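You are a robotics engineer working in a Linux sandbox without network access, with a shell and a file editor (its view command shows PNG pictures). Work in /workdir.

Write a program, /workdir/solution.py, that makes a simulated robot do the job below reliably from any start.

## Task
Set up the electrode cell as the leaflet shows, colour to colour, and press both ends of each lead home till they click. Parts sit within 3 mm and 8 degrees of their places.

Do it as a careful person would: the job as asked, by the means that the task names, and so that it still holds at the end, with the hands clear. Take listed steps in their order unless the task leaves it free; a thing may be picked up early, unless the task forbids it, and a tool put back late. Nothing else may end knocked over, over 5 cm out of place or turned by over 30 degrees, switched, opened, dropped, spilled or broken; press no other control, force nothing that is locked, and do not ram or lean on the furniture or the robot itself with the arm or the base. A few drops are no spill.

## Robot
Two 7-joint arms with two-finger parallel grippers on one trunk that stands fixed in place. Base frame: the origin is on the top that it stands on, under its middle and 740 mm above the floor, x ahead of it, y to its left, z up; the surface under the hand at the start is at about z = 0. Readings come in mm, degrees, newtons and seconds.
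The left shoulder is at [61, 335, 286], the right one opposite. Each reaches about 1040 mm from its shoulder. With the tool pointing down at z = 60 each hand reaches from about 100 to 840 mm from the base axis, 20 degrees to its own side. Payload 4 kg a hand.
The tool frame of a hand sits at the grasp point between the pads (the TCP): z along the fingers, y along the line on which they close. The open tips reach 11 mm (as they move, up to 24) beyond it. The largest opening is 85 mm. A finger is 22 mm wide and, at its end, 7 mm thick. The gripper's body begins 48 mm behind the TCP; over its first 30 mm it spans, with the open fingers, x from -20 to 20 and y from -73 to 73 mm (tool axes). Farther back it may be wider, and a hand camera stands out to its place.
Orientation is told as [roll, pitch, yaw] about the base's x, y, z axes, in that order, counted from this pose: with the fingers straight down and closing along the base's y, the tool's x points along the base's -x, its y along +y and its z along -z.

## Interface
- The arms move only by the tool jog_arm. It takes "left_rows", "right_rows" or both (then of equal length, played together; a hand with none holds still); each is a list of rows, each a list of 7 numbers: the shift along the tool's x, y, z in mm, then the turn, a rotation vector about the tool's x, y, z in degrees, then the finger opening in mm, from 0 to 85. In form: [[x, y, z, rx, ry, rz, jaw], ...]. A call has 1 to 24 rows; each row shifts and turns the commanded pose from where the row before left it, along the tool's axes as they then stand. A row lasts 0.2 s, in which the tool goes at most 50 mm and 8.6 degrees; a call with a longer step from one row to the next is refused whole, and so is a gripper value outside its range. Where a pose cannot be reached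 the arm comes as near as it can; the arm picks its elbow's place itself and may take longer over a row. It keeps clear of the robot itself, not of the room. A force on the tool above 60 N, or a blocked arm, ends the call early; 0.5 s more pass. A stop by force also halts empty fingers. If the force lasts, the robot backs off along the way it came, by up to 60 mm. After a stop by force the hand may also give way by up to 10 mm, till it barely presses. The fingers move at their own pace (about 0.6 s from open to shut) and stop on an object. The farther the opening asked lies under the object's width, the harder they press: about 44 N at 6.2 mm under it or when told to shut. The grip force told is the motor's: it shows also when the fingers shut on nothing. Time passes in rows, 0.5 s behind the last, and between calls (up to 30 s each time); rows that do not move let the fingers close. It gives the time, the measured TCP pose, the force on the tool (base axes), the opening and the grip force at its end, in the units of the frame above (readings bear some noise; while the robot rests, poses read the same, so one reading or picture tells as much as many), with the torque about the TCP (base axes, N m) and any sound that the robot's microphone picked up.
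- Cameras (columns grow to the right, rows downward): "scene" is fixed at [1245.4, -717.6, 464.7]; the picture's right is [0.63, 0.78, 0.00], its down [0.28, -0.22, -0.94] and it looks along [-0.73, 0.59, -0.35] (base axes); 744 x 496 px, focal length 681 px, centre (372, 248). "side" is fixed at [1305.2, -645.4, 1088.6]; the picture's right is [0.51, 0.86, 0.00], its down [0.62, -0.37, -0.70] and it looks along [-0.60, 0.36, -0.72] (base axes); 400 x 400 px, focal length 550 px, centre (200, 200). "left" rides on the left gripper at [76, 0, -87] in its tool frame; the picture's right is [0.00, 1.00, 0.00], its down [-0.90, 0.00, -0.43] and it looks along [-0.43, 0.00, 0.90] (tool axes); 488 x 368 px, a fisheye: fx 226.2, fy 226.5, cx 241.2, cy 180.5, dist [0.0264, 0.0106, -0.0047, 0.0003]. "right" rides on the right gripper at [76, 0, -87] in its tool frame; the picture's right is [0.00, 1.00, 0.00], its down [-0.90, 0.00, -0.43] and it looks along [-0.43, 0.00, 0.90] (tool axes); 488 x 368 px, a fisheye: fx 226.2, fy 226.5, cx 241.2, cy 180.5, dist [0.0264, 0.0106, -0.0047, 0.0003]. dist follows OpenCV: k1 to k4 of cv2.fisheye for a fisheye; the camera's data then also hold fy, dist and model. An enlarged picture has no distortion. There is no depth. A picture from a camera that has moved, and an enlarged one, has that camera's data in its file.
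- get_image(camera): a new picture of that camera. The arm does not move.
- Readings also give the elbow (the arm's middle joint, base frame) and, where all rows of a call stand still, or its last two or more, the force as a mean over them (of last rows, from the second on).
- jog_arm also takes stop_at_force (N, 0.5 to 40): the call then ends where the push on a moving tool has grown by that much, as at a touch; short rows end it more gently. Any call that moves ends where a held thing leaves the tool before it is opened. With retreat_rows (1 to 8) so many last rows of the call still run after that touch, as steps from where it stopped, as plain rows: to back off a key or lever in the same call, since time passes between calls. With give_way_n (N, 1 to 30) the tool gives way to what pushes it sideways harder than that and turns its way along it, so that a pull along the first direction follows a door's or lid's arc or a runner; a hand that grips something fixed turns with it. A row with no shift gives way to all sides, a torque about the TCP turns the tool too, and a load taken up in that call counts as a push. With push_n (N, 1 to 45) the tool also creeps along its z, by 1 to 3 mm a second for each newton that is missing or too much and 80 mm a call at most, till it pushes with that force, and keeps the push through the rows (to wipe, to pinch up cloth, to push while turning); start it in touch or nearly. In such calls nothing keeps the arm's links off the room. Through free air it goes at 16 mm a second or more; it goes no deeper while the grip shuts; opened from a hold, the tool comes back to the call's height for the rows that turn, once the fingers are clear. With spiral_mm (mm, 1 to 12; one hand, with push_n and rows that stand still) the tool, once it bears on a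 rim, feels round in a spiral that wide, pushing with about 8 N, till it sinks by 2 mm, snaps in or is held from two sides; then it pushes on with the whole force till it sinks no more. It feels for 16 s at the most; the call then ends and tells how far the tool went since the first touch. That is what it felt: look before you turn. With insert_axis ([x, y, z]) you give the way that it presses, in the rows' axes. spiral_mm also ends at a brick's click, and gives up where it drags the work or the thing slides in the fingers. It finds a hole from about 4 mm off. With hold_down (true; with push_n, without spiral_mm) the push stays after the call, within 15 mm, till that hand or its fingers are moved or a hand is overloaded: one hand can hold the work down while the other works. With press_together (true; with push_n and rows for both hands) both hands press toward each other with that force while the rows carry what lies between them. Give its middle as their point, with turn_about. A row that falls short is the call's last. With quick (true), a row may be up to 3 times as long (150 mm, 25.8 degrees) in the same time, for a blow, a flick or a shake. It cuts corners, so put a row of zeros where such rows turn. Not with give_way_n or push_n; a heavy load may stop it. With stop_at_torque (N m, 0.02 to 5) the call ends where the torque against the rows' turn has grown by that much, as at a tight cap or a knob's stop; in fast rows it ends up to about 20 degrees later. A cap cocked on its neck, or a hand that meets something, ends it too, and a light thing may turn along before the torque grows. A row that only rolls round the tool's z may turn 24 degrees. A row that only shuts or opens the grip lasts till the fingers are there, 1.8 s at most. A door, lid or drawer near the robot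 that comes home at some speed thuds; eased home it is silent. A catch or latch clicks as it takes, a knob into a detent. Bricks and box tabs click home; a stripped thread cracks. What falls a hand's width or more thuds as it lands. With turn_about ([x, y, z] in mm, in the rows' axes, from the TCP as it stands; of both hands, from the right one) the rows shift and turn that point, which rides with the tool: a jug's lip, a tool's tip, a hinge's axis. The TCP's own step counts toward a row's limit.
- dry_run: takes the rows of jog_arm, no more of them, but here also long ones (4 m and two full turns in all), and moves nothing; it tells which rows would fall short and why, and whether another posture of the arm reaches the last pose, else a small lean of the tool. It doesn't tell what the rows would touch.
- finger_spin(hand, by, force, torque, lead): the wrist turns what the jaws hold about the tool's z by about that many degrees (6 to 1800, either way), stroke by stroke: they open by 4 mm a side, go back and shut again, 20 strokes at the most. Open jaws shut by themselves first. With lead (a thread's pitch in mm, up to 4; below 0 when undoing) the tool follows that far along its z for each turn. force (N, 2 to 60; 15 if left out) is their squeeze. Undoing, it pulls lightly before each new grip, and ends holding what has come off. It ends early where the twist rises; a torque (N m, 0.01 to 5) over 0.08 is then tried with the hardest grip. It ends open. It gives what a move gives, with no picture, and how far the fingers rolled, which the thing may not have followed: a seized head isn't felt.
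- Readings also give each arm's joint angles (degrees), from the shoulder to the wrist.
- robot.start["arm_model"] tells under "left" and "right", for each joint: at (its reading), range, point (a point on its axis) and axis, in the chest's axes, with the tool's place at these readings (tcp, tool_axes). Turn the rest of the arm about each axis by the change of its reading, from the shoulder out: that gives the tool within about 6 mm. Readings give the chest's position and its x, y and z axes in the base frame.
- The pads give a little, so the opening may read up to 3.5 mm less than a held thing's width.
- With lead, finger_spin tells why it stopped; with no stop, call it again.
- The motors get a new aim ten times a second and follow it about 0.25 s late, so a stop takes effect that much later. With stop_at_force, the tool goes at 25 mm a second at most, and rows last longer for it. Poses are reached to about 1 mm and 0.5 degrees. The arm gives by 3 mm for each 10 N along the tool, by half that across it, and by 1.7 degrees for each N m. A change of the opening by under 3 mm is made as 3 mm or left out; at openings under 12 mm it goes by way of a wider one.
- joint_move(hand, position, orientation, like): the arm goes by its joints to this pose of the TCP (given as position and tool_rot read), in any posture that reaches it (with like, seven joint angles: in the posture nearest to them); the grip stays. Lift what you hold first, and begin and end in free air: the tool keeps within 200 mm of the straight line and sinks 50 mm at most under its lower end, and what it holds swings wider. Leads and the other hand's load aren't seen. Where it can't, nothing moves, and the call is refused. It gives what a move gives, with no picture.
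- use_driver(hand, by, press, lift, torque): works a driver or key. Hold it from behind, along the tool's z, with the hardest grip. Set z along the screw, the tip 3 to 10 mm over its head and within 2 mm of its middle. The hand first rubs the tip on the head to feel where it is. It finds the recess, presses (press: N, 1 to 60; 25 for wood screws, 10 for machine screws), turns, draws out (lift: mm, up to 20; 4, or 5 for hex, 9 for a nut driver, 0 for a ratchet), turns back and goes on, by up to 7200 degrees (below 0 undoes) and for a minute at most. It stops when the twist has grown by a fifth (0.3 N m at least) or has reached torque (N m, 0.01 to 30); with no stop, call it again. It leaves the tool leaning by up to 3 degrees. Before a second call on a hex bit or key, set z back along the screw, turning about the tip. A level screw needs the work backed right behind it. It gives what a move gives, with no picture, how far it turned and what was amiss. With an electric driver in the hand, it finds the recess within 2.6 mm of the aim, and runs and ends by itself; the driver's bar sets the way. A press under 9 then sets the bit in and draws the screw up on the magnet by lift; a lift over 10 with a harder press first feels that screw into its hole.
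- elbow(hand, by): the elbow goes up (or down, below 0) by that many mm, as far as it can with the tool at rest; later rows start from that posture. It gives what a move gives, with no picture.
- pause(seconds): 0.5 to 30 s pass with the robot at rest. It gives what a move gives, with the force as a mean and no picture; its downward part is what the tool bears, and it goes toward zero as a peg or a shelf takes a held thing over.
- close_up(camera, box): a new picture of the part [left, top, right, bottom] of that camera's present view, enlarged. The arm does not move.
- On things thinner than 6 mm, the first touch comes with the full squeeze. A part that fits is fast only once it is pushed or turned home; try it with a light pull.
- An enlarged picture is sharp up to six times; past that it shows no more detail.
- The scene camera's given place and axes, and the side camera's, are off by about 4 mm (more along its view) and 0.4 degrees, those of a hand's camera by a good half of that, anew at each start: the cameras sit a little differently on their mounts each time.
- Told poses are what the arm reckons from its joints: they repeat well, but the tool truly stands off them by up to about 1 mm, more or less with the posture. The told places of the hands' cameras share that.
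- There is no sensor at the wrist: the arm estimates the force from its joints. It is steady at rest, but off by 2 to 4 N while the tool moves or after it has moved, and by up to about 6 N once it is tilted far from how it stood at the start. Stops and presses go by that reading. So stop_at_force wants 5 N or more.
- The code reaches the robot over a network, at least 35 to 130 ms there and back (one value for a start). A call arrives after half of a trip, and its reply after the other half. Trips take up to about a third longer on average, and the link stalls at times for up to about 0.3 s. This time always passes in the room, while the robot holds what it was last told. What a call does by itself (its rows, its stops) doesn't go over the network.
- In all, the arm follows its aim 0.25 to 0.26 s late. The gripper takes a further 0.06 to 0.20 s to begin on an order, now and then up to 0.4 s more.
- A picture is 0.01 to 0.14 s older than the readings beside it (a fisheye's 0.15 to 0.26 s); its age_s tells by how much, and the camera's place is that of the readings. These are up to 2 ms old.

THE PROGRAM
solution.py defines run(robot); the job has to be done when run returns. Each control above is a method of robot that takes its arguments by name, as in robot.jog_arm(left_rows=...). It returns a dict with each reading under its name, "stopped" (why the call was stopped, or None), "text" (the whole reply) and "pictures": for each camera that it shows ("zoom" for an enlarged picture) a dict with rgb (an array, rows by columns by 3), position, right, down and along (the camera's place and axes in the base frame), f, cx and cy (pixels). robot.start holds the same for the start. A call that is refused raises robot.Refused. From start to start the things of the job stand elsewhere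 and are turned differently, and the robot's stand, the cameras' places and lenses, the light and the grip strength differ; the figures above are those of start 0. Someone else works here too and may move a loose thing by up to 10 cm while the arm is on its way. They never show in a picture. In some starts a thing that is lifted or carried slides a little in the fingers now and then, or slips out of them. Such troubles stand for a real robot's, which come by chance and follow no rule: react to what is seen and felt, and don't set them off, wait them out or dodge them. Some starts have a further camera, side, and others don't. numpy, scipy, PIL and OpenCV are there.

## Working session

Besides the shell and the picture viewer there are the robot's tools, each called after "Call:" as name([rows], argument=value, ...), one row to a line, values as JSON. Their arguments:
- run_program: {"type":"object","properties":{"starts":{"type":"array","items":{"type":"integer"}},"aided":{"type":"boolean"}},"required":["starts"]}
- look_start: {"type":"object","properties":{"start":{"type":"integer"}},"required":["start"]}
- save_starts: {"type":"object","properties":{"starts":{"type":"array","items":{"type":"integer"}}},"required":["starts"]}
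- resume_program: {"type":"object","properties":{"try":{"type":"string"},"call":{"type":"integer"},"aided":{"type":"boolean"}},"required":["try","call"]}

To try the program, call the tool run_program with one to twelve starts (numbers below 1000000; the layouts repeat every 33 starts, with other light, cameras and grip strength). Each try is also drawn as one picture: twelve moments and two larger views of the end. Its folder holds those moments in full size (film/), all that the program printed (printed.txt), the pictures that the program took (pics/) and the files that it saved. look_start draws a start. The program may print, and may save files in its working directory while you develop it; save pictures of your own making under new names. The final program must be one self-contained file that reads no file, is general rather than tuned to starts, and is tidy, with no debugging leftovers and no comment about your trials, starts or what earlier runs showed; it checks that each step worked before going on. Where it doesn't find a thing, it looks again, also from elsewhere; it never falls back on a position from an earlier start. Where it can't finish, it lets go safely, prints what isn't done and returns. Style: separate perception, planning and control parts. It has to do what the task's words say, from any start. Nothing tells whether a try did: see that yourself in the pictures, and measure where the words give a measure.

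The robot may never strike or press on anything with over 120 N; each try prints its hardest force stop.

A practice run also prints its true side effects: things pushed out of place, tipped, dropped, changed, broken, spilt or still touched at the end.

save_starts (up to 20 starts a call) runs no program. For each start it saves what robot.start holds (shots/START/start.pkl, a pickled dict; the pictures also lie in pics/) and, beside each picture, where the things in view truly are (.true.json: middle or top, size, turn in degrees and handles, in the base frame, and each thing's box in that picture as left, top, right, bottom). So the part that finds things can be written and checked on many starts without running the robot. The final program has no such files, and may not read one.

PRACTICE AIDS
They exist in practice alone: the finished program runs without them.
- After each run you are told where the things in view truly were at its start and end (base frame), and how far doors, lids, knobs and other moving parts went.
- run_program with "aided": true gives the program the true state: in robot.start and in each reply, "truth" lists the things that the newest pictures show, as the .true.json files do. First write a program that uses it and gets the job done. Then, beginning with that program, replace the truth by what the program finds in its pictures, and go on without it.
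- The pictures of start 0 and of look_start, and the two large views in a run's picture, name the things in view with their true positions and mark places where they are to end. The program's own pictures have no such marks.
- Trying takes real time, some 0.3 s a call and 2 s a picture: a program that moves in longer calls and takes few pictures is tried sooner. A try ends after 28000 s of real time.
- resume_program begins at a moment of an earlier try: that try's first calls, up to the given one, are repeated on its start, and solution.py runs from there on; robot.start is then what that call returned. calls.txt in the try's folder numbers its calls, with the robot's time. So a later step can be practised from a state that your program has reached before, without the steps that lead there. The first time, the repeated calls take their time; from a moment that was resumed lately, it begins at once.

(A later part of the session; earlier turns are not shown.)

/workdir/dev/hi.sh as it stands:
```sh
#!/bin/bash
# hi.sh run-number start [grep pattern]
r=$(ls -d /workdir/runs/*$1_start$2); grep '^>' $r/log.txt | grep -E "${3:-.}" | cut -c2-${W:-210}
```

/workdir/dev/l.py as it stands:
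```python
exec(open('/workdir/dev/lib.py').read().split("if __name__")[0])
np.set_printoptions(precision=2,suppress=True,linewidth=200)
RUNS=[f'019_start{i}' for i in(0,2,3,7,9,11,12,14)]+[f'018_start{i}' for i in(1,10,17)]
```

```bash
cd /workdir; W=190 dev/hi.sh 030 12 | grep -v -E 'share|refine|survey|park|hold_down|let_go' | cut -c1-190; RAW=1 python dev/ov.py 7 0.55 030_12:_sw
```

```text
#251 align_scene_camera   
 sketch blue plug [704.4 -15.2   6.1]z[0.96, 0.28, 0.02]y8.3 true#263 [702, -14, 6] y111 t90
 sketch green plug [ 822.1 -334.2    6. ]z[1.0, -0.03, 0.03]y14.8 true#263 [817, -333, 6] y-95 t90
 sketch red plug [ 854.2 -197.1    5.5]z[0.95, -0.32, 0.02]y-32.3 true#263 [849, -195, 6] y119 t90
 sketch blue connector [702.1 -15.6   7.4]z[-0.95, -0.31, 0.0]y-103.1 true#263 [733, -298, 8] y34 t90
 sketch green connector [ 598.4 -288.5    7.6]z[-1.0, -0.08, -0.05]y21.8 true#263 [598, -283, 8] y94 t90
 sketch red connector [ 515.8 -279.7    7.7]z[0.78, -0.63, -0.07]y146.9 true#263 [517, -275, 7] y57 t90
      ends ['red connector']  [0, 52, 90]
 #272 inspect_end red connector = True [ 515.2 -278.4    7.2]z[0.81, -0.58, -0.06]y56.1 d[-0.6  1.2 -0.5] true#272 [517, -275, 7] y57 t90 
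 #272 plan_install red connector = Plan(6.6 tilt 75 G[-7.4 19.6 -4.9] to [ 469.3 -133.5  147. ]z[0.01, -0.02, 1.0]y-160.0) cpu3
 #281 take red connector  
 #282 lay_out red connector TROUBLE close_up was refused: -112 is not a number from 0 to 496 true#282 [873, -185, 605] y110 t4
#282 attempt red connector TROUBLE close_up was refused: -112 is not a number from 0 to 496 true#282 [873, -185, 605] y110 t4
#290 put_down red connector  
 #299 check red connector = False [ 516.6 -279.     6.9]z[0.81, -0.58, -0.05]y55.6  true#299 [526, -280, 10] y81 t90 
      ends ['red connector']  [0, 83, 242]
 #308 inspect_end red connector = True [ 525.5 -282.8    6.5]z[0.99, -0.15, 0.05]y85.9 d[ 9.  -3.8 -0.4] true#308 [526, -280, 10] y81 t90 
 #308 plan_install red connector = Plan(7.8 tilt 90 G[16.9 10.8 -8.5] to [ 469.3 -133.5  147. ]z[0.01, -0.02, 1.0]y-95.0) 
 #308 plan_fetch red connector = Plan(4.2 tilt 90 G[ 17.2  11.  -16.5] to [ 520.7 -313.5    7.5]z[0.99, -0.16, 0.0]y81.1) 
  #317 take red connector  
  #325 put_down red connector  
 #325 fetch red connector  
      ends ['red connector']  [0, 58, 170]
 #334 inspect_end red connector = True [ 521.5 -313.7    7.4]z[1.0, -0.09, 0.03]y88.4 d[ 0.2 -0.4  0.8] true#334 [522, -311, 10] y85 t90 
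 #334 plan_install red connector = Plan(5.5 tilt 90 G[ 18.8  12.5 -10.5] to [ 469.3 -133.5  147. ]z[0.01, -0.02, 1.0]y-100.0) 
 #343 take red connector  
 #344 lay_out red connector TROUBLE close_up was refused: -112 is not a number from 0 to 496 true#344 [865, -180, 610] y-168 t0
#344 attempt red connector TROUBLE close_up was refused: -112 is not a number from 0 to 496 true#344 [865, -180, 610] y-168 t0
#352 put_down red connector  
      ends ['green connector']  [53, 140, 243]
 #361 inspect_end green connector = True [ 597.6 -287.1    7. ]z[0.99, 0.03, -0.13]y94.0 d[-0.8  1.3 -0.5] true#361 [598, -283, 8] y95 t90 
 #361 plan_install green connector = Plan(6.6 tilt 90 G[-10.5  19.7  -8.5] to [ 441.8 -133.5  147.6]z[0.0, -0.0, 1.0]y140.4) 
 #370 take green connector  
 #371 lay_out green connector TROUBLE close_up was refused: -112 is not a number from 0 to 496 true#371 [843, -323, 612] y100 t6
#371 attempt green connector TROUBLE close_up was refused: -112 is not a number from 0 to 496 true#371 [843, -323, 612] y100 t6
#379 put_down green connector  
 #388 check green connector = False [ 598.2 -287.1    6.9]z[0.99, 0.03, -0.13]y94.0  true#388 [600, -285, 9] y93 t88 
      ends ['green connector', 'green plug']  [36, 201, 364]
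 #397 inspect_end green connector = True [ 599.7 -288.5    7. ]z[1.0, 0.03, 0.02]y91.9 d[ 1.5 -1.3  0.1] true#397 [600, -285, 9] y93 t88 
 #397 plan_install green connector = Plan(5.9 tilt 90 G[  3.1  19.1 -10.5] to [ 441.8 -133.5  147.6]z[0.0, -0.0, 1.0]y175.4) 
 #406 take green connector  
 #407 lay_out green connector TROUBLE close_up was refused: -112 is not a number from 0 to 496 true#407 [739, -253, 613] y130 t2
#407 attempt green connector TROUBLE close_up was refused: -112 is not a number from 0 to 496 true#407 [739, -253, 613] y130 t2
#415 put_down green connector  
      ends ['blue plug']  [186, 9, 9]
 #425 inspect_end blue connector = False [702.1 -15.6   7.4]z[-0.95, -0.31, 0.0]y-103.1  true#425 [733, -298, 7] y36 t90 
      ends ['blue plug']  [156, 10, 9]
 #449 inspect_end blue connector = False 
      ends ['blue connector']  [124, 173, 116]
 #458 inspect_end blue connector = True [ 729.9 -300.8    7.3]z[0.57, -0.82, 0.05]y35.3  true#458 [733, -298, 7] y36 t90 
 #458 plan_install blue connector = Plan(inf) 
 #458 plan_fetch blue connector = Plan(8.0 tilt 90 G[  3.6  19.8 -12.5] to [ 700.9 -357.8    7.5]z[-0.43, -0.9, 0.0]y-25.2) 
  #467 take blue connector  
  #475 put_down blue connector  
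 #475 fetch blue connector  
      ends ['blue connector']  [142, 178, 0]
 #485 inspect_end blue connector = True [ 699.7 -356.9    7.1]z[-0.26, -0.97, 0.04]y-14.9 d[-1.1 -0.5 -1.3] true#485 [703, -357, 7] y-12 t90 
 #485 plan_install blue connector = Plan(10.3 tilt -45 G[-0.5 19.8  3.3] to [ 469.3 -106.1  147.2]z[0.0, 0.0, 1.0]y-5.0) 
 #485 plan_fetch blue connector = Plan(7.1 tilt 75 G[-0.6 21.1 -6.8] to [ 700.9 -357.8    7.5]z[-0.26, -0.97, 0.0]y-14.8) 
  #494 take blue connector  
  #502 put_down blue connector  
 #502 fetch blue connector  
      ends ['blue connector']  [115, 205, 66]
 #511 inspect_end blue connector = True [ 699.2 -357.8    7.5]z[-0.2, -0.98, 0.05]y-11.8 d[-0.7 -0.3  0.3] true#511 [703, -358, 7] y-12 t90 
 #511 plan_install blue connector = Plan(7.8 tilt -45 G[-2.7 19.6  5.3] to [ 469.3 -106.1  147.2]z[0.0, 0.0, 1.0]y-10.0) 
 #511 plan_fetch blue connector = Plan(7.0 tilt -90 G[ -2.8  19.8 -10.5] to [ 700.9 -357.8    7.5]z[-0.2, -0.98, 0.0]y-11.5) cpu3
 #520 take blue connector  
 #521 lay_out blue connector TROUBLE close_up was refused: -112 is not a number from 0 to 496 true#521 [685, -42, 596] y74 t4
#521 attempt blue connector TROUBLE close_up was refused: -112 is not a number from 0 to 496 true#521 [685, -42, 596] y74 t4
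#529 put_down blue connector  
 #538 check blue connector = False [ 701.  -357.4    7.4]z[-0.2, -0.98, 0.05]y-11.7  true#538 [705, -362, 8] y-17 t90 
      ends ['blue connector', 'blue plug'] {'blue plug'} [143, 260, 6]
 #547 inspect_end blue connector = True [ 701.2 -361.6    7.2]z[-0.3, -0.95, -0.04]y-18.5 d[ 0.2 -4.1 -0.2] true#547 [705, -362, 8] y-17 t90 
 #547 plan_install blue connector = Plan(14.1 tilt -60 G[ 9.5 18.7 -2.4] to [ 469.3 -106.1  147.2]z[0.0, 0.0, 1.0]y-150.0) 
 #547 plan_fetch blue connector = Plan(10.9 tilt 75 G[ 9.4 18.6 -8.9] to [ 700.9 -357.8    7.5]z[-0.3, -0.95, 0.0]y-17.4) 
 #553 inspect_cord blue connector = z[15, 14, 10, 9, 7, 5, 3, 2, 4, 4, 3] e[3, 1, 1, 1, 1, 1, 1, 1, 1, 1, 1] [ 701.2 -361.6    7.2]z[-0.3, -0.95, -0.04]y-18.5  true#553 [705, -362, 8] y-17 
 #553 plan_hoist blue connector = Hoist(5.1 at [ 720.2 -371.9   30.3] hang 52 to [ 640.9 -358.    76.5]) 
 #567 hoist blue connector  
      ends ['blue connector'] {'blue plug'} [95, 5, 41]
 #579 inspect_end blue connector = True [ 595.8 -343.5    6.4]z[-0.43, -0.9, 0.03]y-25.1  true#579 [599, -344, 8] y-26 t90 
 #579 plan_install blue connector = Plan(22.3 tilt -45 G[ 0.5 19.8  3.3] to [ 469.3 -106.1  147.2]z[0.0, 0.0, 1.0]y-0.0) 
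 #579 plan_fetch blue connector = Plan(7.5 tilt -90 G[  0.5  19.9 -16.5] to [ 640.9 -358.     7.5]z[-0.43, -0.91, 0.0]y-25.2) cpu3
  #588 take blue connector  
  #596 put_down blue connector  
 #596 fetch blue connector  
      ends ['blue connector'] {'blue plug'} [131, 260, 60]
 #605 inspect_end blue connector = True [ 641.9 -358.3    7. ]z[-0.45, -0.89, -0.03]y-27.6 d[0.1 0.  0.9] true#605 [645, -359, 8] y-27 t90 
 #605 plan_install blue connector = Plan(14.0 tilt -60 G[ 7.5 19.6 -2.4] to [ 469.3 -106.1  147.2]z[0.0, 0.0, 1.0]y-155.0) 
 #605 plan_fetch blue connector = Plan(11.0 tilt -75 G[ 7.4 19.5 -8.9] to [ 640.9 -358.     7.5]z[-0.45, -0.89, 0.0]y-26.8) 
 #611 inspect_cord blue connector = z[13, 14, 11, 9, 7, 6, 5, 4, 4, 4, 4] e[1, 1, 1, 1, 1, 1, 1, 1, 1, 1, 1] [ 641.9 -358.3    7. ]z[-0.45, -0.89, -0.03]y-27.6  true#611 [645, -359, 8] y-27
 #611 plan_hoist blue connector = Hoist(4.0 at [ 668.8 -374.2   30.8] hang 56 to [ 400.9 -358.9   80.5]) 
 #625 hoist blue connector  
      ends ['blue connector'] {'blue plug'} [89, 0, 110]
 #637 inspect_end blue connector = True [ 401.5 -328.3    7.4]z[-0.51, -0.86, -0.02]y-30.4  true#637 [404, -329, 8] y-30 t90 
 #637 plan_install blue connector = Plan(11.8 tilt 45 G[-0.3 19.5  3. ] to [ 469.3 -106.1  147.2]z[0.0, 0.0, 1.0]y-5.0) 
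 #646 take blue connector  
 #647 lay_out blue connector TROUBLE close_up was refused: -112 is not a number from 0 to 496 true#647 [781, -202, 580] y81 t6
#647 attempt blue connector TROUBLE close_up was refused: -112 is not a number from 0 to 496 true#647 [781, -202, 580] y81 t6
#655 put_down blue connector  
 #664 check red connector = False [ 521.1 -313.9    7.5]z[1.0, -0.09, 0.03]y88.3  true#664 [522, -312, 11] y85 t90 
      ends [] {'blue plug'} [146, 148, 180]
 #673 inspect_end red connector = False [ 521.1 -313.9    7.5]z[1.0, -0.09, 0.03]y88.3  true#673 [522, -312, 11] y85 t90 
      ends ['red plug'] {'blue plug'} [153, 193, 187]
 #685 inspect_end red connector = False cpu3
      ends ['red plug'] {'blue plug'} [111, 168, 263]
 #691 inspect_end red connector = False cpu3
      ends ['red connector'] {'red connector', 'blue plug'} [170, 110, 164]
 #712 inspect_end red connector = True [ 521.4 -312.2    6.4]z[0.99, -0.12, -0.04]y-85.0  true#712 [522, -312, 11] y85 t90 
 #712 plan_fetch red connector = Plan(13.6 tilt 90 G[18.7 -3.7 -8.5] to [ 520.9 -358.5    7.5]z[0.8, -0.6, 0.0]y-126.9) cpu6
 #718 inspect_cord red connector = z[18, 32, 38, 31, 26, 20, 11, 5, 3, 2, 2] e[1, 1, 1, 1, 1, 1, 1, 1, 1, 1, 1] [ 521.4 -312.2    6.4]z[0.99, -0.12, -0.04]y-85.0  true#718 [522, -312, 11] y
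 #718 plan_hoist red connector = Hoist(4.0 at [ 515.6 -306.1   41.5] hang 52 to [ 340.5 -269.1   76.5]) 
 #729 hoist red connector TROUBLE the fingers don't hold the cable true#729 [518, -341, 10] y93 t90
#729 attempt red connector TROUBLE the fingers don't hold the cable true#729 [518, -341, 10] y93 t90
 #738 check red connector = False [ 521.4 -312.2    6.4]z[0.99, -0.12, -0.04]y-85.0  true#738 [518, -341, 10] y93 t90 
      ends [] {'red connector', 'blue plug'} [148, 98, 175]
 #748 inspect_end red connector = False [ 521.4 -312.2    6.4]z[0.99, -0.12, -0.04]y-85.0  true#748 [518, -341, 10] y93 t90 
      ends [] {'red connector', 'blue plug'} [143, 126, 209]
 #760 inspect_end red connector = False 
      ends ['red plug', 'red connector'] {'red connector', 'blue plug'} [113, 177, 277]
      ends ['red plug'] {'red connector', 'blue plug'} [114, 135, 226]
 #775 inspect_end red connector = False [ 664.8 -175.7   21.6]z[-0.99, -0.11, 0.1]y104.9  true#775 [518, -341, 10] y93 t90 cpu5
      ends ['red plug'] {'red connector', 'blue plug'} [128, 250, 127]
 #784 inspect_end red connector = False [ 664.8 -175.7   21.6]z[-0.99, -0.11, 0.1]y104.9  true#784 [518, -341, 10] y93 t90 
      ends ['red plug'] {'red connector', 'blue plug'} [123, 219, 171]
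 #805 inspect_end red connector = False [ 664.8 -175.7   21.6]z[-0.99, -0.11, 0.1]y104.9  true#805 [518, -341, 10] y93 t90 
#817 attempt red connector TROUBLE the red connector isn't found true#817 [518, -341, 10] y93 t90
 #826 check green connector = False [ 599.1 -289.     7.7]z[1.0, 0.03, 0.02]y92.0  true#826 [668, -248, 6] y50 t89 
      ends ['green connector', 'green plug'] {'red connector', 'blue plug'} [179, 233, 231]
      ends ['green connector', 'green plug'] {'red connector', 'blue plug'} [221, 222, 246]
 #844 inspect_end green connector = True [ 665.6 -251.2    7.4]z[-0.76, 0.65, 0.02]y49.9 d[66.5 37.8 -0.3] true#844 [668, -248, 6] y50 t89 cpu5
 #844 plan_install green connector = Plan(19.6 tilt -90 G[-11.  -19.1   9.5] to [ 441.8 -133.5  147.6]z[0.0, -0.0, 1.0]y25.4) 
 #844 plan_fetch green connector = Plan(13.5 tilt -75 G[ -7.2 -19.7  -4.9] to [ 700.9 -357.8    7.5]z[-0.76, 0.65, 0.0]y49.6) 
 #850 inspect_cord green connector = z[2, 2, 3, 2, 6, 18, 28, 34, 34, 32, 29] e[1, 1, 1, 7, 1, 1, 1, 1, 1, 1, 1] [ 665.6 -251.2    7.4]z[-0.76, 0.65, 0.02]y49.9  true#850 [668, -248, 6] y50
 #850 plan_hoist green connector = Hoist(6.3 at [ 707.9 -271.5   44.3] hang 136 to [ 700.9 -357.8  160.5]) 
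 #865 hoist green connector  
      ends ['green connector', 'green plug'] {'red connector', 'blue plug'} [136, 277, 15]
 #877 inspect_end green connector = True [ 663.5 -328.1   10.8]z[-0.14, -0.09, -0.99]y126.6  true#877 [662, -325, 11] y124 t171 
 #877 plan_install green connector = Plan(inf) 
 #877 plan_fetch green connector = Plan(inf) 
 #883 inspect_cord green connector = z[5, 10, 25, 39, 49, 55, 62, 66, 56, 41, 28] e[1, 1, 1, 1, 1, 1, 1, 1, 1, 1, 1] [ 663.5 -328.1   10.8]z[-0.14, -0.09, -0.99]y126.6  true#883 [662, -325,
 #883 plan_hoist green connector = Hoist(4.8 at [ 640.1 -312.3   29.4] hang 64 to [ 520.9 -358.5   88.5]) 
 #893 hoist green connector TROUBLE the fingers don't hold the cable true#893 [666, -302, 11] y94 t115
#893 attempt green connector TROUBLE the fingers don't hold the cable true#893 [666, -302, 11] y94 t115
 #902 check blue connector = False [ 401.  -328.1    7.3]z[-0.51, -0.86, -0.02]y-30.5  true#902 [414, -318, 8] y-47 t90 
      ends ['blue connector'] {'red connector', 'blue plug'} [79, 0, 121]
 #911 inspect_end blue connector = True [ 411.8 -315.9    7.4]z[-0.74, -0.67, -0.05]y-47.2 d[10.8 12.1  0.1] true#911 [414, -318, 8] y-47 t90 
 #911 plan_install blue connector = Plan(23.1 tilt -90 G[-8.9 21.2  7.5] to [ 469.3 -106.1  147.2]z[0.0, 0.0, 1.0]y160.0) 
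 #911 plan_fetch blue connector = Plan(6.7 tilt -105 G[ -4.4  19.4 -17.8] to [ 460.9 -358.7    7.5]z[-0.31, -0.95, 0.0]y-17.8) 
  #920 take blue connector  
  #928 put_down blue connector  
 #928 fetch blue connector  
      ends ['blue connector'] {'red connector', 'blue plug'} [83, 19, 130]
 #937 inspect_end blue connector = True [ 460.3 -359.9    7.3]z[-0.35, -0.94, 0.02]y-20.2 d[-0.7 -1.3 -0.3] true#937 [463, -360, 8] y-20 t90 
 #937 plan_install blue connector = Plan(13.0 tilt -60 G[ 6.8 20.1 -0.2] to [ 469.3 -106.1  147.2]z[0.0, 0.0, 1.0]y-160.0) 
 #937 plan_fetch blue connector = Plan(8.8 tilt -90 G[  6.2  18.4 -12.5] to [ 520.9 -358.5    7.5]z[-0.35, -0.94, 0.0]y-20.5) 
  #946 take blue connector  
  #954 put_down blue connector  
 #954 fetch blue connector  
      ends ['blue connector'] {'red connector', 'blue plug'} [88, 149, 171]
 #963 inspect_end blue connector = True [ 527.7 -361.2    7.3]z[-0.83, -0.56, -0.04]y-55.2 d[  6.9  -2.7 -15. ] true#963 [529, -363, 8] y-56 t90 
 #963 plan_install blue connector = Plan(21.7 tilt -90 G[-8.2 21.5  9.5] to [ 469.3 -106.1  147.2]z[0.0, 0.0, 1.0]y160.0) 
 #963 plan_fetch blue connector = Plan(10.3 tilt -105 G[ -3.8  19.7 -15.9] to [ 520.9 -358.5    7.5]z[-0.43, -0.9, 0.0]y-25.7) 
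 #970 inspect_cord blue connector = z[4, 12, 13, 10, 5, 3, 3, 1, 2, 2, 2] e[1, 1, 1, 1, 1, 1, 1, 1, 1, 1, 1] [ 527.7 -361.2    7.3]z[-0.83, -0.56, -0.04]y-55.2  true#970 [529, -363, 8] y-56
< truncated lines 165-252 >
... red connector = Plan(8.2 tilt -90 G[ 22.2  -5.7 -10.5] to [ 469.3 -133.5  147. ]z[0.01, -0.02, 1.0]y-60.0) 
 #1344 take red connector  
 #1345 lay_out red connector TROUBLE close_up was refused: -112 is not a number from 0 to 496 true#1345 [692, -190, 611] y-100 t2
#1345 attempt red connector TROUBLE close_up was refused: -112 is not a number from 0 to 496 true#1345 [692, -190, 611] y-100 t2
#1353 put_down red connector  
 #1362 check red connector = False [ 347.9 -370.1    8.6]z[0.98, 0.17, 0.05]y-86.1  true#1362 [351, -375, 10] y-50 t90 
      ends ['red connector'] {'blue plug', 'blue connector'} [0, 0, 210]
 #1371 inspect_end red connector = True [ 349.5 -373.4    7.1]z[0.76, 0.65, -0.0]y-49.1 d[ 1.7 -3.4 -1.5] true#1371 [351, -375, 10] y-50 t90 
 #1371 plan_install red connector = Plan(18.9 tilt -90 G[20.6 -8.  -8.5] to [ 469.3 -133.5  147. ]z[0.01, -0.02, 1.0]y-50.0) 
 #1371 plan_fetch red connector = Plan(15.0 tilt 90 G[ 20.5  -8.  -10.5] to [ 400.9 -358.9    7.5]z[0.76, 0.65, 0.0]y-49.3) 
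 #1377 inspect_cord red connector = z[22, 34, 41, 40, 37, 29, 19, 7, 2, 3, 5] e[1, 1, 1, 1, 1, 1, 1, 1, 1, 1, 1] [ 349.5 -373.4    7.1]z[0.76, 0.65, -0.0]y-49.1  true#1377 [351, -375, 10] y
 #1377 plan_hoist red connector = Hoist(3.7 at [ 375.1 -381.1   43.6] hang 52 to [ 340.5 -269.1   76.5]) 
 #1391 hoist red connector  
      ends ['red connector', 'red plug'] {'blue plug', 'blue connector'} [0, 0, 236]
 #1403 inspect_end red connector = True [ 336.7 -256.6    7. ]z[-0.35, -0.94, 0.02]y158.1  true#1403 [338, -256, 10] y-23 t90 
 #1403 plan_install red connector = Plan(19.3 tilt -90 G[ 14.1 -13.4 -10.5] to [ 469.3 -133.5  147. ]z[0.01, -0.02, 1.0]y-30.0) 
 #1403 plan_fetch red connector = Plan(15.1 tilt -90 G[ 14.1 -13.4 -10.5] to [ 460.9 -358.7    7.5]z[-0.35, -0.94, 0.0]y159.4) 
 #1409 inspect_cord red connector = z[19, 35, 46, 47, 45, 39, 28, 16, 9, 4, 1] e[9, 4, 1, 1, 1, 1, 1, 2, 2, 2, 2] [ 336.7 -256.6    7. ]z[-0.35, -0.94, 0.02]y158.1  true#1409 [338, -256, 10
 #1409 plan_hoist red connector = Hoist(4.0 at [ 323.  -257.6   53.7] hang 60 to [ 400.9 -358.9   84.5]) 
 #1423 hoist red connector  
      ends ['red connector', 'red plug'] {'red connector', 'blue plug', 'blue connector'} [6, 0, 268]
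 #1435 inspect_end red connector = True [ 432.9 -340.6    7.2]z[0.13, 0.99, -0.01]y-6.9  true#1435 [435, -340, 10] y-8 t90 
 #1435 plan_fetch red connector = Plan(14.3 tilt 90 G[ 13.5 -13.4 -10.5] to [ 460.9 -358.7    7.5]z[0.13, 0.99, 0.0]y-7.5) 
 #1441 inspect_cord red connector = z[19, 33, 38, 37, 34, 30, 22, 10, 3, 2, 2] e[1, 1, 1, 1, 1, 1, 0, 1, 2, 2, 2] [ 432.9 -340.6    7.2]z[0.13, 0.99, -0.01]y-6.9  true#1441 [435, -340, 10] 
 #1441 plan_hoist red connector = Hoist(3.7 at [ 450.8 -334.4   46.2] hang 52 to [ 340.5 -269.1   76.5]) 
 #1455 hoist red connector  
      ends ['red connector', 'red plug'] {'blue plug', 'blue connector'} [0, 0, 259]
 #1467 inspect_end red connector = True [ 345.7 -260.5    7.2]z[0.33, 0.94, 0.02]y-20.3  true#1467 [349, -261, 9] y-20 t90 
 #1467 plan_install red connector = Plan(19.4 tilt 75 G[ 11.2 -17.8  -4.9] to [ 469.3 -133.5  147. ]z[0.01, -0.02, 1.0]y-10.0) 
 #1475 take red connector TROUBLE something is under the fingers true#1475 [328, -266, 9] y-5 t90
#1475 attempt red connector TROUBLE something is under the fingers true#1475 [328, -266, 9] y-5 t90
 #1484 check blue connector = False [ 581.  -357.9    6.9]z[0.57, -0.82, 0.06]y20.6  true#1484 [560, -367, 10] y34 t87 
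      ends ['blue connector'] {'blue plug', 'blue connector'} [114, 294, 0]
 #1493 inspect_end blue connector = True [ 559.  -368.4    6.9]z[-0.65, 0.76, -0.07]y45.2 d[-22.  -10.5   0.1] true#1493 [560, -367, 10] y34 t87 
 #1493 plan_fetch blue connector = Plan(inf) 
 #1499 inspect_cord blue connector = z[22, 31, 30, 26, 22, 18, 14, 10, 6, 4, 3] e[1, 1, 1, 1, 1, 1, 1, 1, 1, 1, 1] [ 559.  -368.4    6.9]z[-0.65, 0.76, -0.07]y45.2  true#1499 [560, -367, 10
 #1499 plan_hoist blue connector = Hoist(4.0 at [ 569.  -355.7   46. ] hang 56 to [ 700.9 -357.8   80.5]) 
 #1513 hoist blue connector  
      ends ['blue connector', 'blue plug']  [225, 281, 0]
 #1525 inspect_end blue connector = True [ 663.9 -362.5    7.3]z[-0.81, 0.59, 0.05]y-125.7  true#1525 [662, -364, 8] y-127 t90 
 #1525 plan_install blue connector = Plan(12.1 tilt -45 G[ 4.5 19.3  3.4] to [ 469.3 -106.1  147.2]z[0.0, 0.0, 1.0]y10.0) 
 #1525 plan_fetch blue connector = Plan(9.3 tilt -90 G[  4.5  19.4 -10.5] to [ 640.9 -358.     7.5]z[-0.81, 0.59, 0.0]y-126.3) 
 #1531 inspect_cord blue connector = z[11, 18, 21, 18, 15, 12, 8, 5, 3, 2, 2] e[1, 1, 1, 1, 1, 1, 1, 1, 1, 1, 1] [ 663.9 -362.5    7.3]z[-0.81, 0.59, 0.05]y-125.7  true#1531 [662, -364, 8] 
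 #1531 plan_hoist blue connector = Hoist(4.2 at [ 657.7 -392.4   34.9] hang 60 to [ 520.9 -358.5   84.5]) 
 #1545 hoist blue connector  
      ends ['blue connector']  [102, 92, 54]
 #1557 inspect_end blue connector = True [ 489.9 -308.     6.8]z[-0.88, 0.46, -0.07]y-117.8  true#1557 [488, -310, 8] y-116 t90 
 #1557 plan_install blue connector = Plan(13.0 tilt -75 G[ 1.5 21.  -2.9] to [ 469.3 -106.1  147.2]z[0.0, 0.0, 1.0]y-175.0) 
 #1557 plan_fetch blue connector = Plan(7.5 tilt -90 G[  1.4  18.9 -10.5] to [ 520.9 -358.5    7.5]z[-0.54, 0.84, 0.0]y-147.5) 
  #1566 take blue connector  
  #1574 put_down blue connector  
 #1574 fetch blue connector  
      ends ['blue connector']  [146, 92, 20]
 #1583 inspect_end blue connector = True [ 519.7 -358.5    6.8]z[-0.59, 0.81, -0.02]y-144.0 d[-1.8 -0.5 -1.6] true#1583 [517, -360, 6] y-141 t90 
 #1583 plan_install blue connector = Plan(11.0 tilt -45 G[-1.8 19.4  3. ] to [ 469.3 -106.1  147.2]z[0.0, 0.0, 1.0]y-10.0) 
 #1592 take blue connector  
 #1594 lay_out blue connector TROUBLE close_up was refused: -112 is not a number from 0 to 496 true#1594 [760, -226, 595] y62 t3
#1594 attempt blue connector TROUBLE close_up was refused: -112 is not a number from 0 to 496 true#1594 [760, -226, 595] y62 t3
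#1603 put_down blue connector  
 #1612 check green connector = False [ 671.4 -295.3    6.7]z[-0.85, -0.53, 0.05]y122.0  true#1612 [670, -291, 6] y123 t90 
      ends ['green connector', 'green plug']  [173, 280, 0]
 #1621 inspect_end green connector = True [ 672.2 -294.2    6.9]z[-0.8, -0.58, 0.12]y126.4 d[0.8 1.1 0.2] true#1621 [670, -291, 6] y123 t90 
 #1621 plan_install green connector = Plan(20.5 tilt 75 G[ -0.8 -21.   -4.9] to [ 441.8 -133.5  147.6]z[0.0, -0.0, 1.0]y-14.6) 
 #1621 plan_fetch green connector = Plan(5.3 tilt -108 G[  5.  -23.3   0.2] to [ 700.9 -357.8    7.5]z[-0.81, -0.59, 0.0]y126.1) 
  #1629 take green connector TROUBLE something is under the fingers true#1629 [670, -291, 6] y123 t90
 #1629 fetch green connector TROUBLE something is under the fingers true#1629 [670, -291, 6] y123 t90
#1629 attempt green connector TROUBLE something is under the fingers true#1629 [670, -291, 6] y123 t90
 #1638 check green connector = False [ 672.6 -294.     6.9]z[-0.8, -0.59, 0.12]y126.4  true#1638 [670, -291, 6] y123 t90 
      ends ['green connector', 'green plug']  [183, 276, 0]
 #1647 inspect_end green connector = True [ 672.1 -294.5    7.6]z[-0.8, -0.58, 0.14]y126.5 d[-0.5 -0.5  0.7] true#1647 [670, -291, 6] y123 t90 
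 #1647 plan_install green connector = Plan(11.7 tilt 45 G[ -1.9 -19.7   7.3] to [ 441.8 -133.5  147.6]z[0.0, -0.0, 1.0]y-174.6) 
 #1647 plan_fetch green connector = Plan(5.6 tilt 45 G[ -1.9 -20.    5.6] to [ 700.9 -357.8    7.5]z[-0.81, -0.58, 0.0]y125.7) 
  #1656 take green connector  
  #1664 put_down green connector  
 #1664 fetch green connector  
      ends ['green connector', 'green plug']  [137, 266, 0]
 #1674 inspect_end green connector = True [ 699.3 -357.9    7.1]z[-0.93, -0.37, 0.05]y112.0 d[-1.6 -0.4 -1.2] true#1674 [698, -354, 6] y112 t90 
 #1674 plan_install green connector = Plan(9.2 tilt -90 G[ -6.2 -22.   -6.5] to [ 441.8 -133.5  147.6]z[0.0, -0.0, 1.0]y5.4) 
 #1674 plan_fetch green connector = Plan(5.6 tilt -60 G[ -2.1 -21.3  -2.1] to [ 700.9 -357.8    7.5]z[-0.93, -0.37, 0.0]y111.7) 
  #1683 take green connector  
  #1691 put_down green connector  
 #1691 fetch green connector  
      ends ['green connector', 'green plug']  [144, 267, 0]
 #1701 inspect_end green connector = True [ 702.4 -357.9    7.2]z[-0.93, -0.38, 0.04]y112.4 d[ 1.1  0.  -0.3] true#1701 [701, -354, 6] y111 t90 
 #1701 plan_install green connector = Plan(10.7 tilt -60 G[ -2.9 -21.    1.8] to [ 441.8 -133.5  147.6]z[0.0, -0.0, 1.0]y-169.6) 
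 #1701 plan_fetch green connector = Plan(5.7 tilt -60 G[ -2.9 -21.1  -0.2] to [ 700.9 -357.8    7.5]z[-0.93, -0.38, 0.0]y112.1) 
  #1710 take green connector  
  #1718 put_down green connector  
 #1718 fetch green connector  
      ends ['green connector', 'green plug']  [133, 265, 0]
 #1728 inspect_end green connector = True [ 701.6 -357.9    6.9]z[-0.9, -0.43, 0.03]y115.9 d[ 0.9 -0.8 -0.5] true#1728 [700, -354, 6] y114 t90 
 #1728 plan_install green connector = Plan(10.5 tilt -60 G[ -3.5 -21.   -0.2] to [ 441.8 -133.5  147.6]z[0.0, -0.0, 1.0]y5.4) 
 #1737 take green connector  
 #1739 lay_out green connector TROUBLE close_up was refused: -112 is not a number from 0 to 496 true#1739 [655, -252, 599] y-34 t2
#1739 attempt green connector TROUBLE close_up was refused: -112 is not a number from 0 to 496 true#1739 [655, -252, 599] y-34 t2
#1748 put_down green connector  
 #1757 check red connector = False [ 346.1 -260.4    7.2]z[0.34, 0.94, 0.02]y-20.8  true#1757 [328, -266, 9] y-5 t90 
      ends ['red connector', 'red plug']  [0, 0, 250]
 #1766 inspect_end red connector = True [ 325.5 -267.2    7.3]z[0.06, 1.0, 0.0]y-3.3 d[-20.6  -6.8   0.2] true#1766 [328, -266, 9] y-5 t90 
 #1766 plan_install red connector = Plan(19.3 tilt -90 G[ 14.  -17.2 -10.5] to [ 469.3 -133.5  147. ]z[0.01, -0.02, 1.0]y-25.0) 
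 #1766 plan_fetch red connector = Plan(6.8 tilt 150 G[  7.9 -14.2 -22.7] to [ 340.5 -269.1    7.5]z[0.06, 1.0, 0.0]y-3.2) 
  #1779 take red connector  
  #1787 put_down red connector  
 #1787 fetch red connector  
      ends ['red connector', 'red plug']  [0, 0, 260]
 #1799 inspect_end red connector = True [ 340.4 -268.9    7. ]z[0.0, 1.0, 0.01]y-0.3 d[ 0.4 -0.4 -1.1] true#1799 [343, -268, 9] y-1 t90 
 #1799 plan_install red connector = Plan(19.2 tilt -90 G[ 12.7 -18.2 -10.5] to [ 469.3 -133.5  147. ]z[0.01, -0.02, 1.0]y-20.0) 
 #1799 plan_fetch red connector = Plan(7.4 tilt -135 G[  8.2 -17.8 -20.2] to [ 400.9 -358.9    7.5]z[0.0, 1.0, 0.0]y-0.1) 
  #1808 take red connector  
  #1816 put_down red connector  
 #1816 fetch red connector  
      ends ['red connector']  [61, 0, 218]
 #1825 inspect_end red connector = True [ 402.8 -357.6    7.1]z[-0.14, 0.99, -0.01]y8.0 d[ 1.6  1.3 -0.1] true#1825 [406, -356, 8] y8 t90 
 #1825 plan_install red connector = Plan(18.4 tilt -75 G[  7.6 -19.6  -4.9] to [ 469.3 -133.5  147. ]z[0.01, -0.02, 1.0]y-5.0) 
 #1825 plan_fetch red connector = Plan(14.5 tilt -90 G[  6.9 -17.7 -10.5] to [ 400.9 -358.9    7.5]z[-0.14, 0.99, 0.0]y7.9) 
 #1831 inspect_cord red connector = z[13, 26, 33, 35, 34, 30, 22, 10, 2, 2, 2] e[1, 1, 1, 1, 1, 1, 1, 1, 2, 2, 2] [ 402.8 -357.6    7.1]z[-0.14, 0.99, -0.01]y8.0  true#1831 [406, -356, 8] y
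 #1831 plan_hoist red connector = Hoist(3.9 at [ 426.8 -344.8   38.1] hang 52 to [ 340.7 -314.1   76.5]) 
 #1845 hoist red connector  
      ends ['red connector'] {'red connector'} [0, 0, 238]
      ends ['red connector', 'red plug']  [57, 0, 197]
 #1866 inspect_end red connector = True [ 347.9 -320.     7.2]z[-0.18, 0.98, 0.11]y9.4  true#1866 [351, -318, 9] y11 t87 
 #1866 plan_install red connector = Plan(19.0 tilt -90 G[  4.  -20.8 -10.5] to [ 469.3 -133.5  147. ]z[0.01, -0.02, 1.0]y5.0) 
 #1876 take red connector  
 #1878 lay_out red connector TROUBLE close_up was refused: -112 is not a number from 0 to 496 true#1878 [458, -241, 613] y-38 t5
#1878 attempt red connector TROUBLE close_up was refused: -112 is not a number from 0 to 496 true#1878 [458, -241, 613] y-38 t5
#1886 put_down red connector  
 #1895 check red connector = False [ 348.1 -320.     7.1]z[-0.18, 0.98, 0.1]y9.4  true#1895 [350, -319, 8] y41 t90 
      ends ['red connector', 'red plug']  [0, 0, 245]
 #1904 inspect_end red connector = True [ 347.4 -321.8    6.4]z[-0.66, 0.75, -0.06]y41.5 d[-0.7 -1.8 -0.7] true#1904 [350, -319, 8] y41 t90 
 #1904 plan_install red connector = Plan(20.0 tilt -90 G[ -0.2 -19.  -10.5] to [ 469.3 -133.5  147. ]z[0.01, -0.02, 1.0]y20.0) 
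 #1904 plan_fetch red connector = Plan(14.7 tilt -105 G[ -0.2 -19.7 -15.8] to [ 460.5 -268.7    7.5]z[-0.66, 0.75, 0.0]y41.5) 
 #1910 inspect_cord red connector = z[6, 19, 31, 35, 32, 29, 23, 15, 8, 2, 2] e[2, 1, 1, 1, 1, 1, 1, 1, 1, 1, 1] [ 347.4 -321.8    6.4]z[-0.66, 0.75, -0.06]y41.5  true#1910 [350, -319, 8] y
 #1910 plan_hoist red connector = Hoist(4.8 at [ 367.3 -294.2   35.5] hang 60 to [ 460.9 -358.7   84.5]) 
 #1924 hoist red connector  
      ends ['red connector', 'red plug']  [0, 0, 266]
      ends ['red connector', 'red plug']  [70, 0, 242]
 #1945 inspect_end red connector = True [ 432.2 -344.3    6.9]z[-0.58, 0.81, -0.08]y36.1  true#1945 [435, -341, 8] y35 t90 cpu4
 #1945 plan_install red connector = Plan(18.7 tilt -75 G[  1.6 -20.9  -4.9] to [ 469.3 -133.5  147. ]z[0.01, -0.02, 1.0]y10.0) 
 #1945 plan_fetch red connector = Plan(13.9 tilt -105 G[  1.5 -19.4 -15.7] to [ 520.5 -268.5    7.5]z[-0.58, 0.81, 0.0]y35.8) 
 #1951 inspect_cord red connector = z[8, 21, 31, 33, 30, 25, 17, 8, 3, 2, 2] e[2, 1, 1, 1, 1, 1, 1, 1, 1, 1, 1] [ 432.2 -344.3    6.9]z[-0.58, 0.81, -0.08]y36.1  true#1951 [435, -341, 8] y3
 #1951 plan_hoist red connector = Hoist(4.4 at [ 451.9 -329.6   42.5] hang 64 to [ 520.5 -268.5   88.5]) 
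 #1966 hoist red connector  
      ends ['red connector', 'red plug']  [68, 8, 284]
 #1978 inspect_end red connector = True [ 467.  -270.8    6.9]z[-0.81, 0.57, -0.14]y54.8  true#1978 [468, -267, 9] y56 t87 
 #1978 plan_install red connector = Plan(18.6 tilt -75 G[ -1.  -20.8  -4.9] to [ 469.3 -133.5  147. ]z[0.01, -0.02, 1.0]y20.0) 
 #1978 plan_fetch red connector = Plan(7.8 tilt -118 G[ -8.5 -22.5  -1.6] to [ 520.5 -268.5    7.5]z[-0.82, 0.57, 0.0]y55.2) 
  #1987 take red connector  
  #1995 put_down red connector  
 #1995 fetch red connector  
      ends ['red connector', 'red plug']  [157, 16, 169]
 #2004 inspect_end red connector = True [ 522.  -271.3    7.2]z[-0.56, 0.83, 0.04]y33.4 d[ 1.2 -2.8 -4.7] true#2004 [525, -269, 9] y32 t87 
 #2004 plan_install red connector = Plan(17.7 tilt -75 G[  7.  -19.8  -4.9] to [ 469.3 -133.5  147. ]z[0.01, -0.02, 1.0]y-5.0) 
 #2012 take red connector TROUBLE something is under the fingers true#2012 [512, -278, 8] y37 t90
#2012 attempt red connector TROUBLE something is under the fingers true#2012 [512, -278, 8] y37 t90
 EXC ^^^^^^^^^^^^^
 end cpu 255 clock 3252.0Traceback (most recent call last):
  File "/workdir/dev/ov.py", line 20, in <module>
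    tile([r[0] for r in R],int(sys.argv[1]),float(sys.argv[2]),names=[r[1] for r in R])
    ~~~~^^^^^^^^^^^^^^^^^^^^^^^^^^^^^^^^^^^^^^^^^^^^^^^^^^^^^^^^^^^^^^^^^^^^^^^^^^^^^^^
  File "<string>", line 22, in tile
ValueError: max() iterable argument is empty
```

View /tmp/v.png

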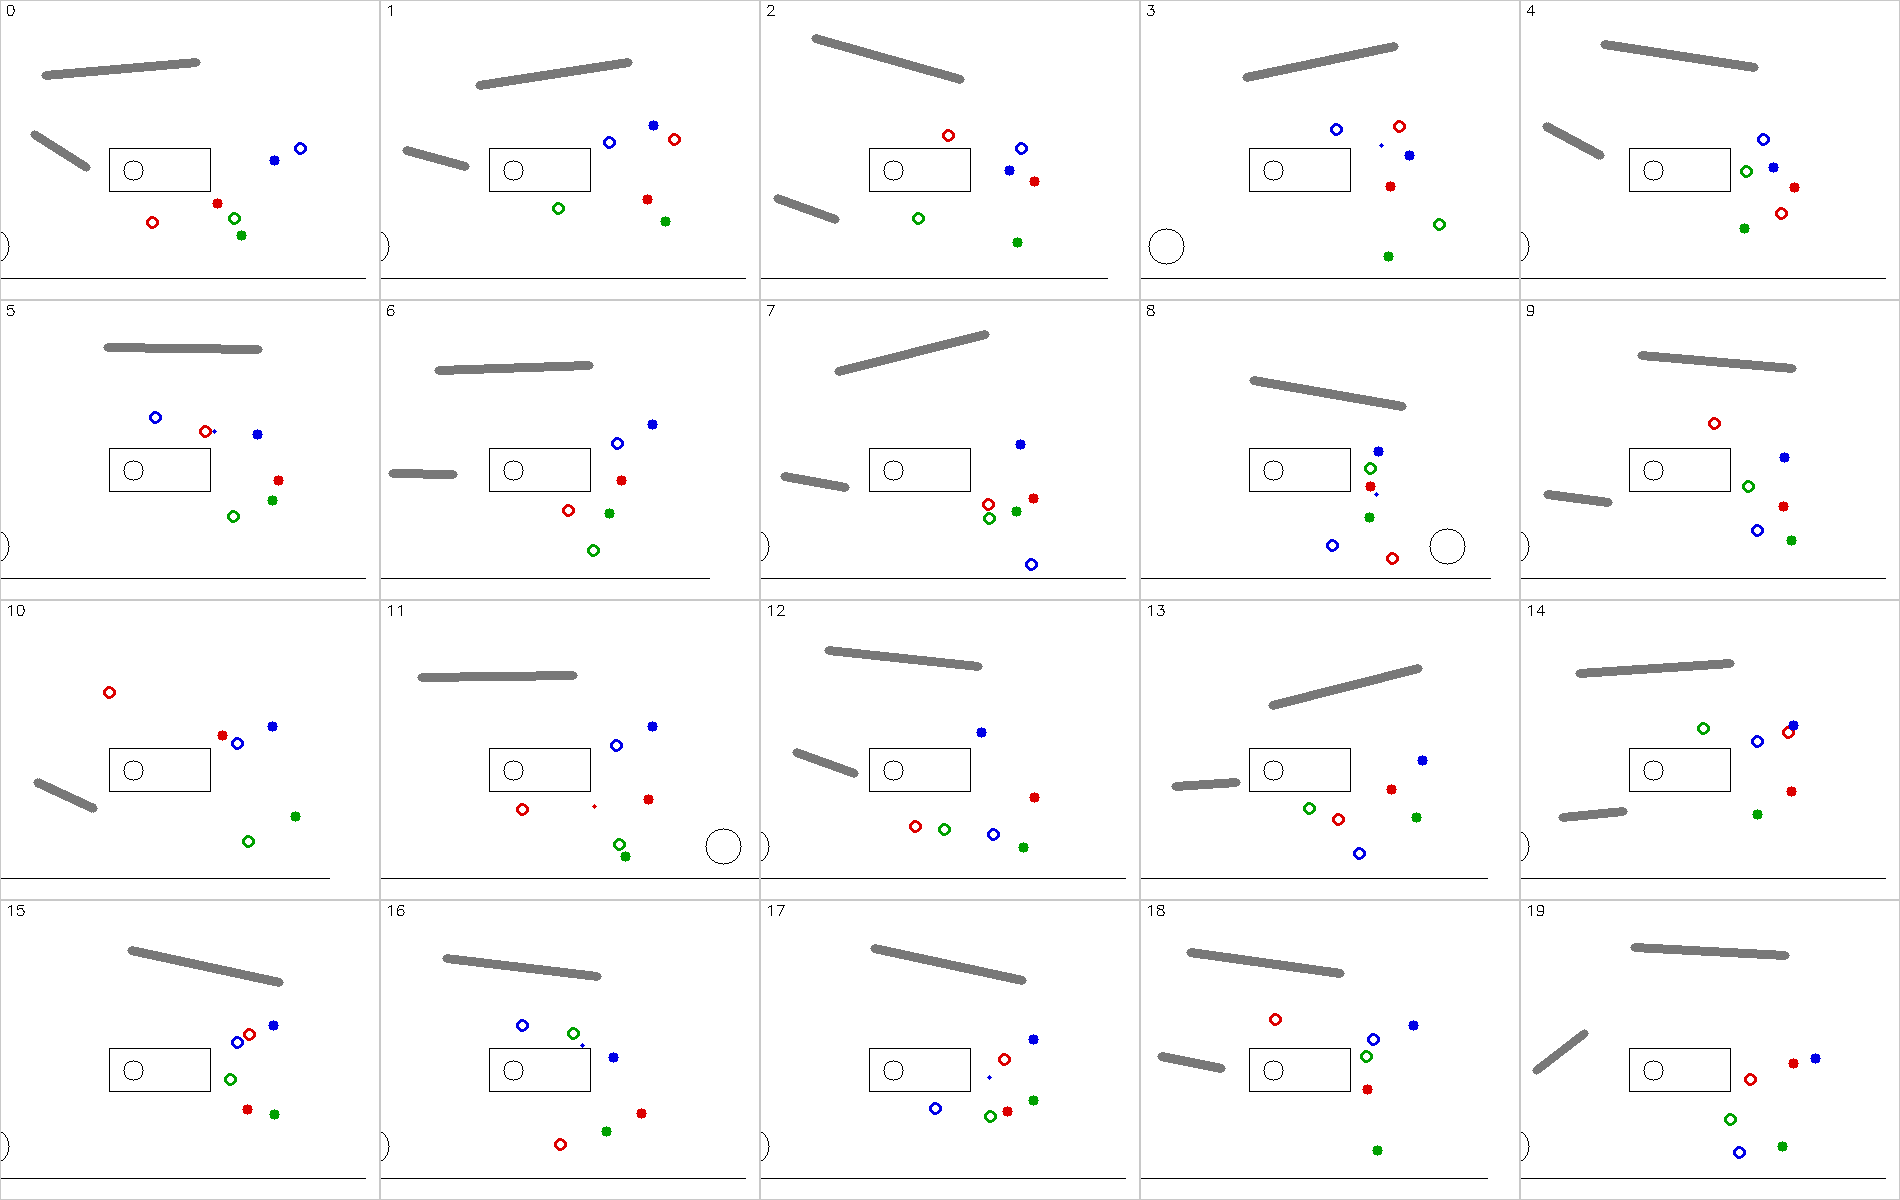

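```bash
cd /workdir; for r in runs/019* runs/024* runs/025* runs/029* runs/030*; do f=$(ls $r/v/v* | head -1); l=$(ls $r/v/v* | tail -1); echo $r $(date -r $f +%T) $(date -r $l +%T) $(date -r $r/film.png +%T) $(wc -l < $r/calls.txt) $(ls $r/v | wc -l); done; nproc; du -sh runs; df -h . | tail -1; RAW=1 python dev/ov.py 6 0.6 030_12:0667,0670,0673,0741,0744,0748,146[147],199[8],200[14]
```

```text
runs/019_start0 17:46:07 17:47:42 00:00:00 84 30
runs/019_start11 17:45:35 17:47:16 00:00:00 85 30
runs/019_start12 17:45:36 17:47:17 00:00:00 84 30
runs/019_start14 17:45:37 17:47:22 00:00:00 84 30
runs/019_start2 17:46:06 17:47:46 00:00:00 84 30
runs/019_start3 17:46:07 17:47:47 00:00:00 84 30
runs/019_start7 17:45:35 17:47:22 00:00:00 84 30
runs/019_start9 17:46:07 17:47:45 00:00:00 84 30
runs/024_start0 19:18:34 19:20:38 00:00:00 100 31
runs/024_start11 19:18:31 19:36:20 00:00:00 692 151
runs/024_start12 19:18:34 19:22:02 00:00:00 195 58
runs/024_start33 19:18:35 19:21:10 00:00:00 137 30
runs/025_start0 19:42:21 19:48:10 00:00:00 307 91
runs/025_start11 19:42:20 20:08:54 00:00:00 806 142
runs/025_start12 19:42:21 20:06:55 00:00:00 720 164
runs/029_start12 21:14:15 21:31:43 00:00:00 1105 151
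runs/030_start12 21:44:18 22:45:30 00:00:00 2012 399
2
1.7G	runs
/dev/vda        252G  3.2G   78G   4% /
```

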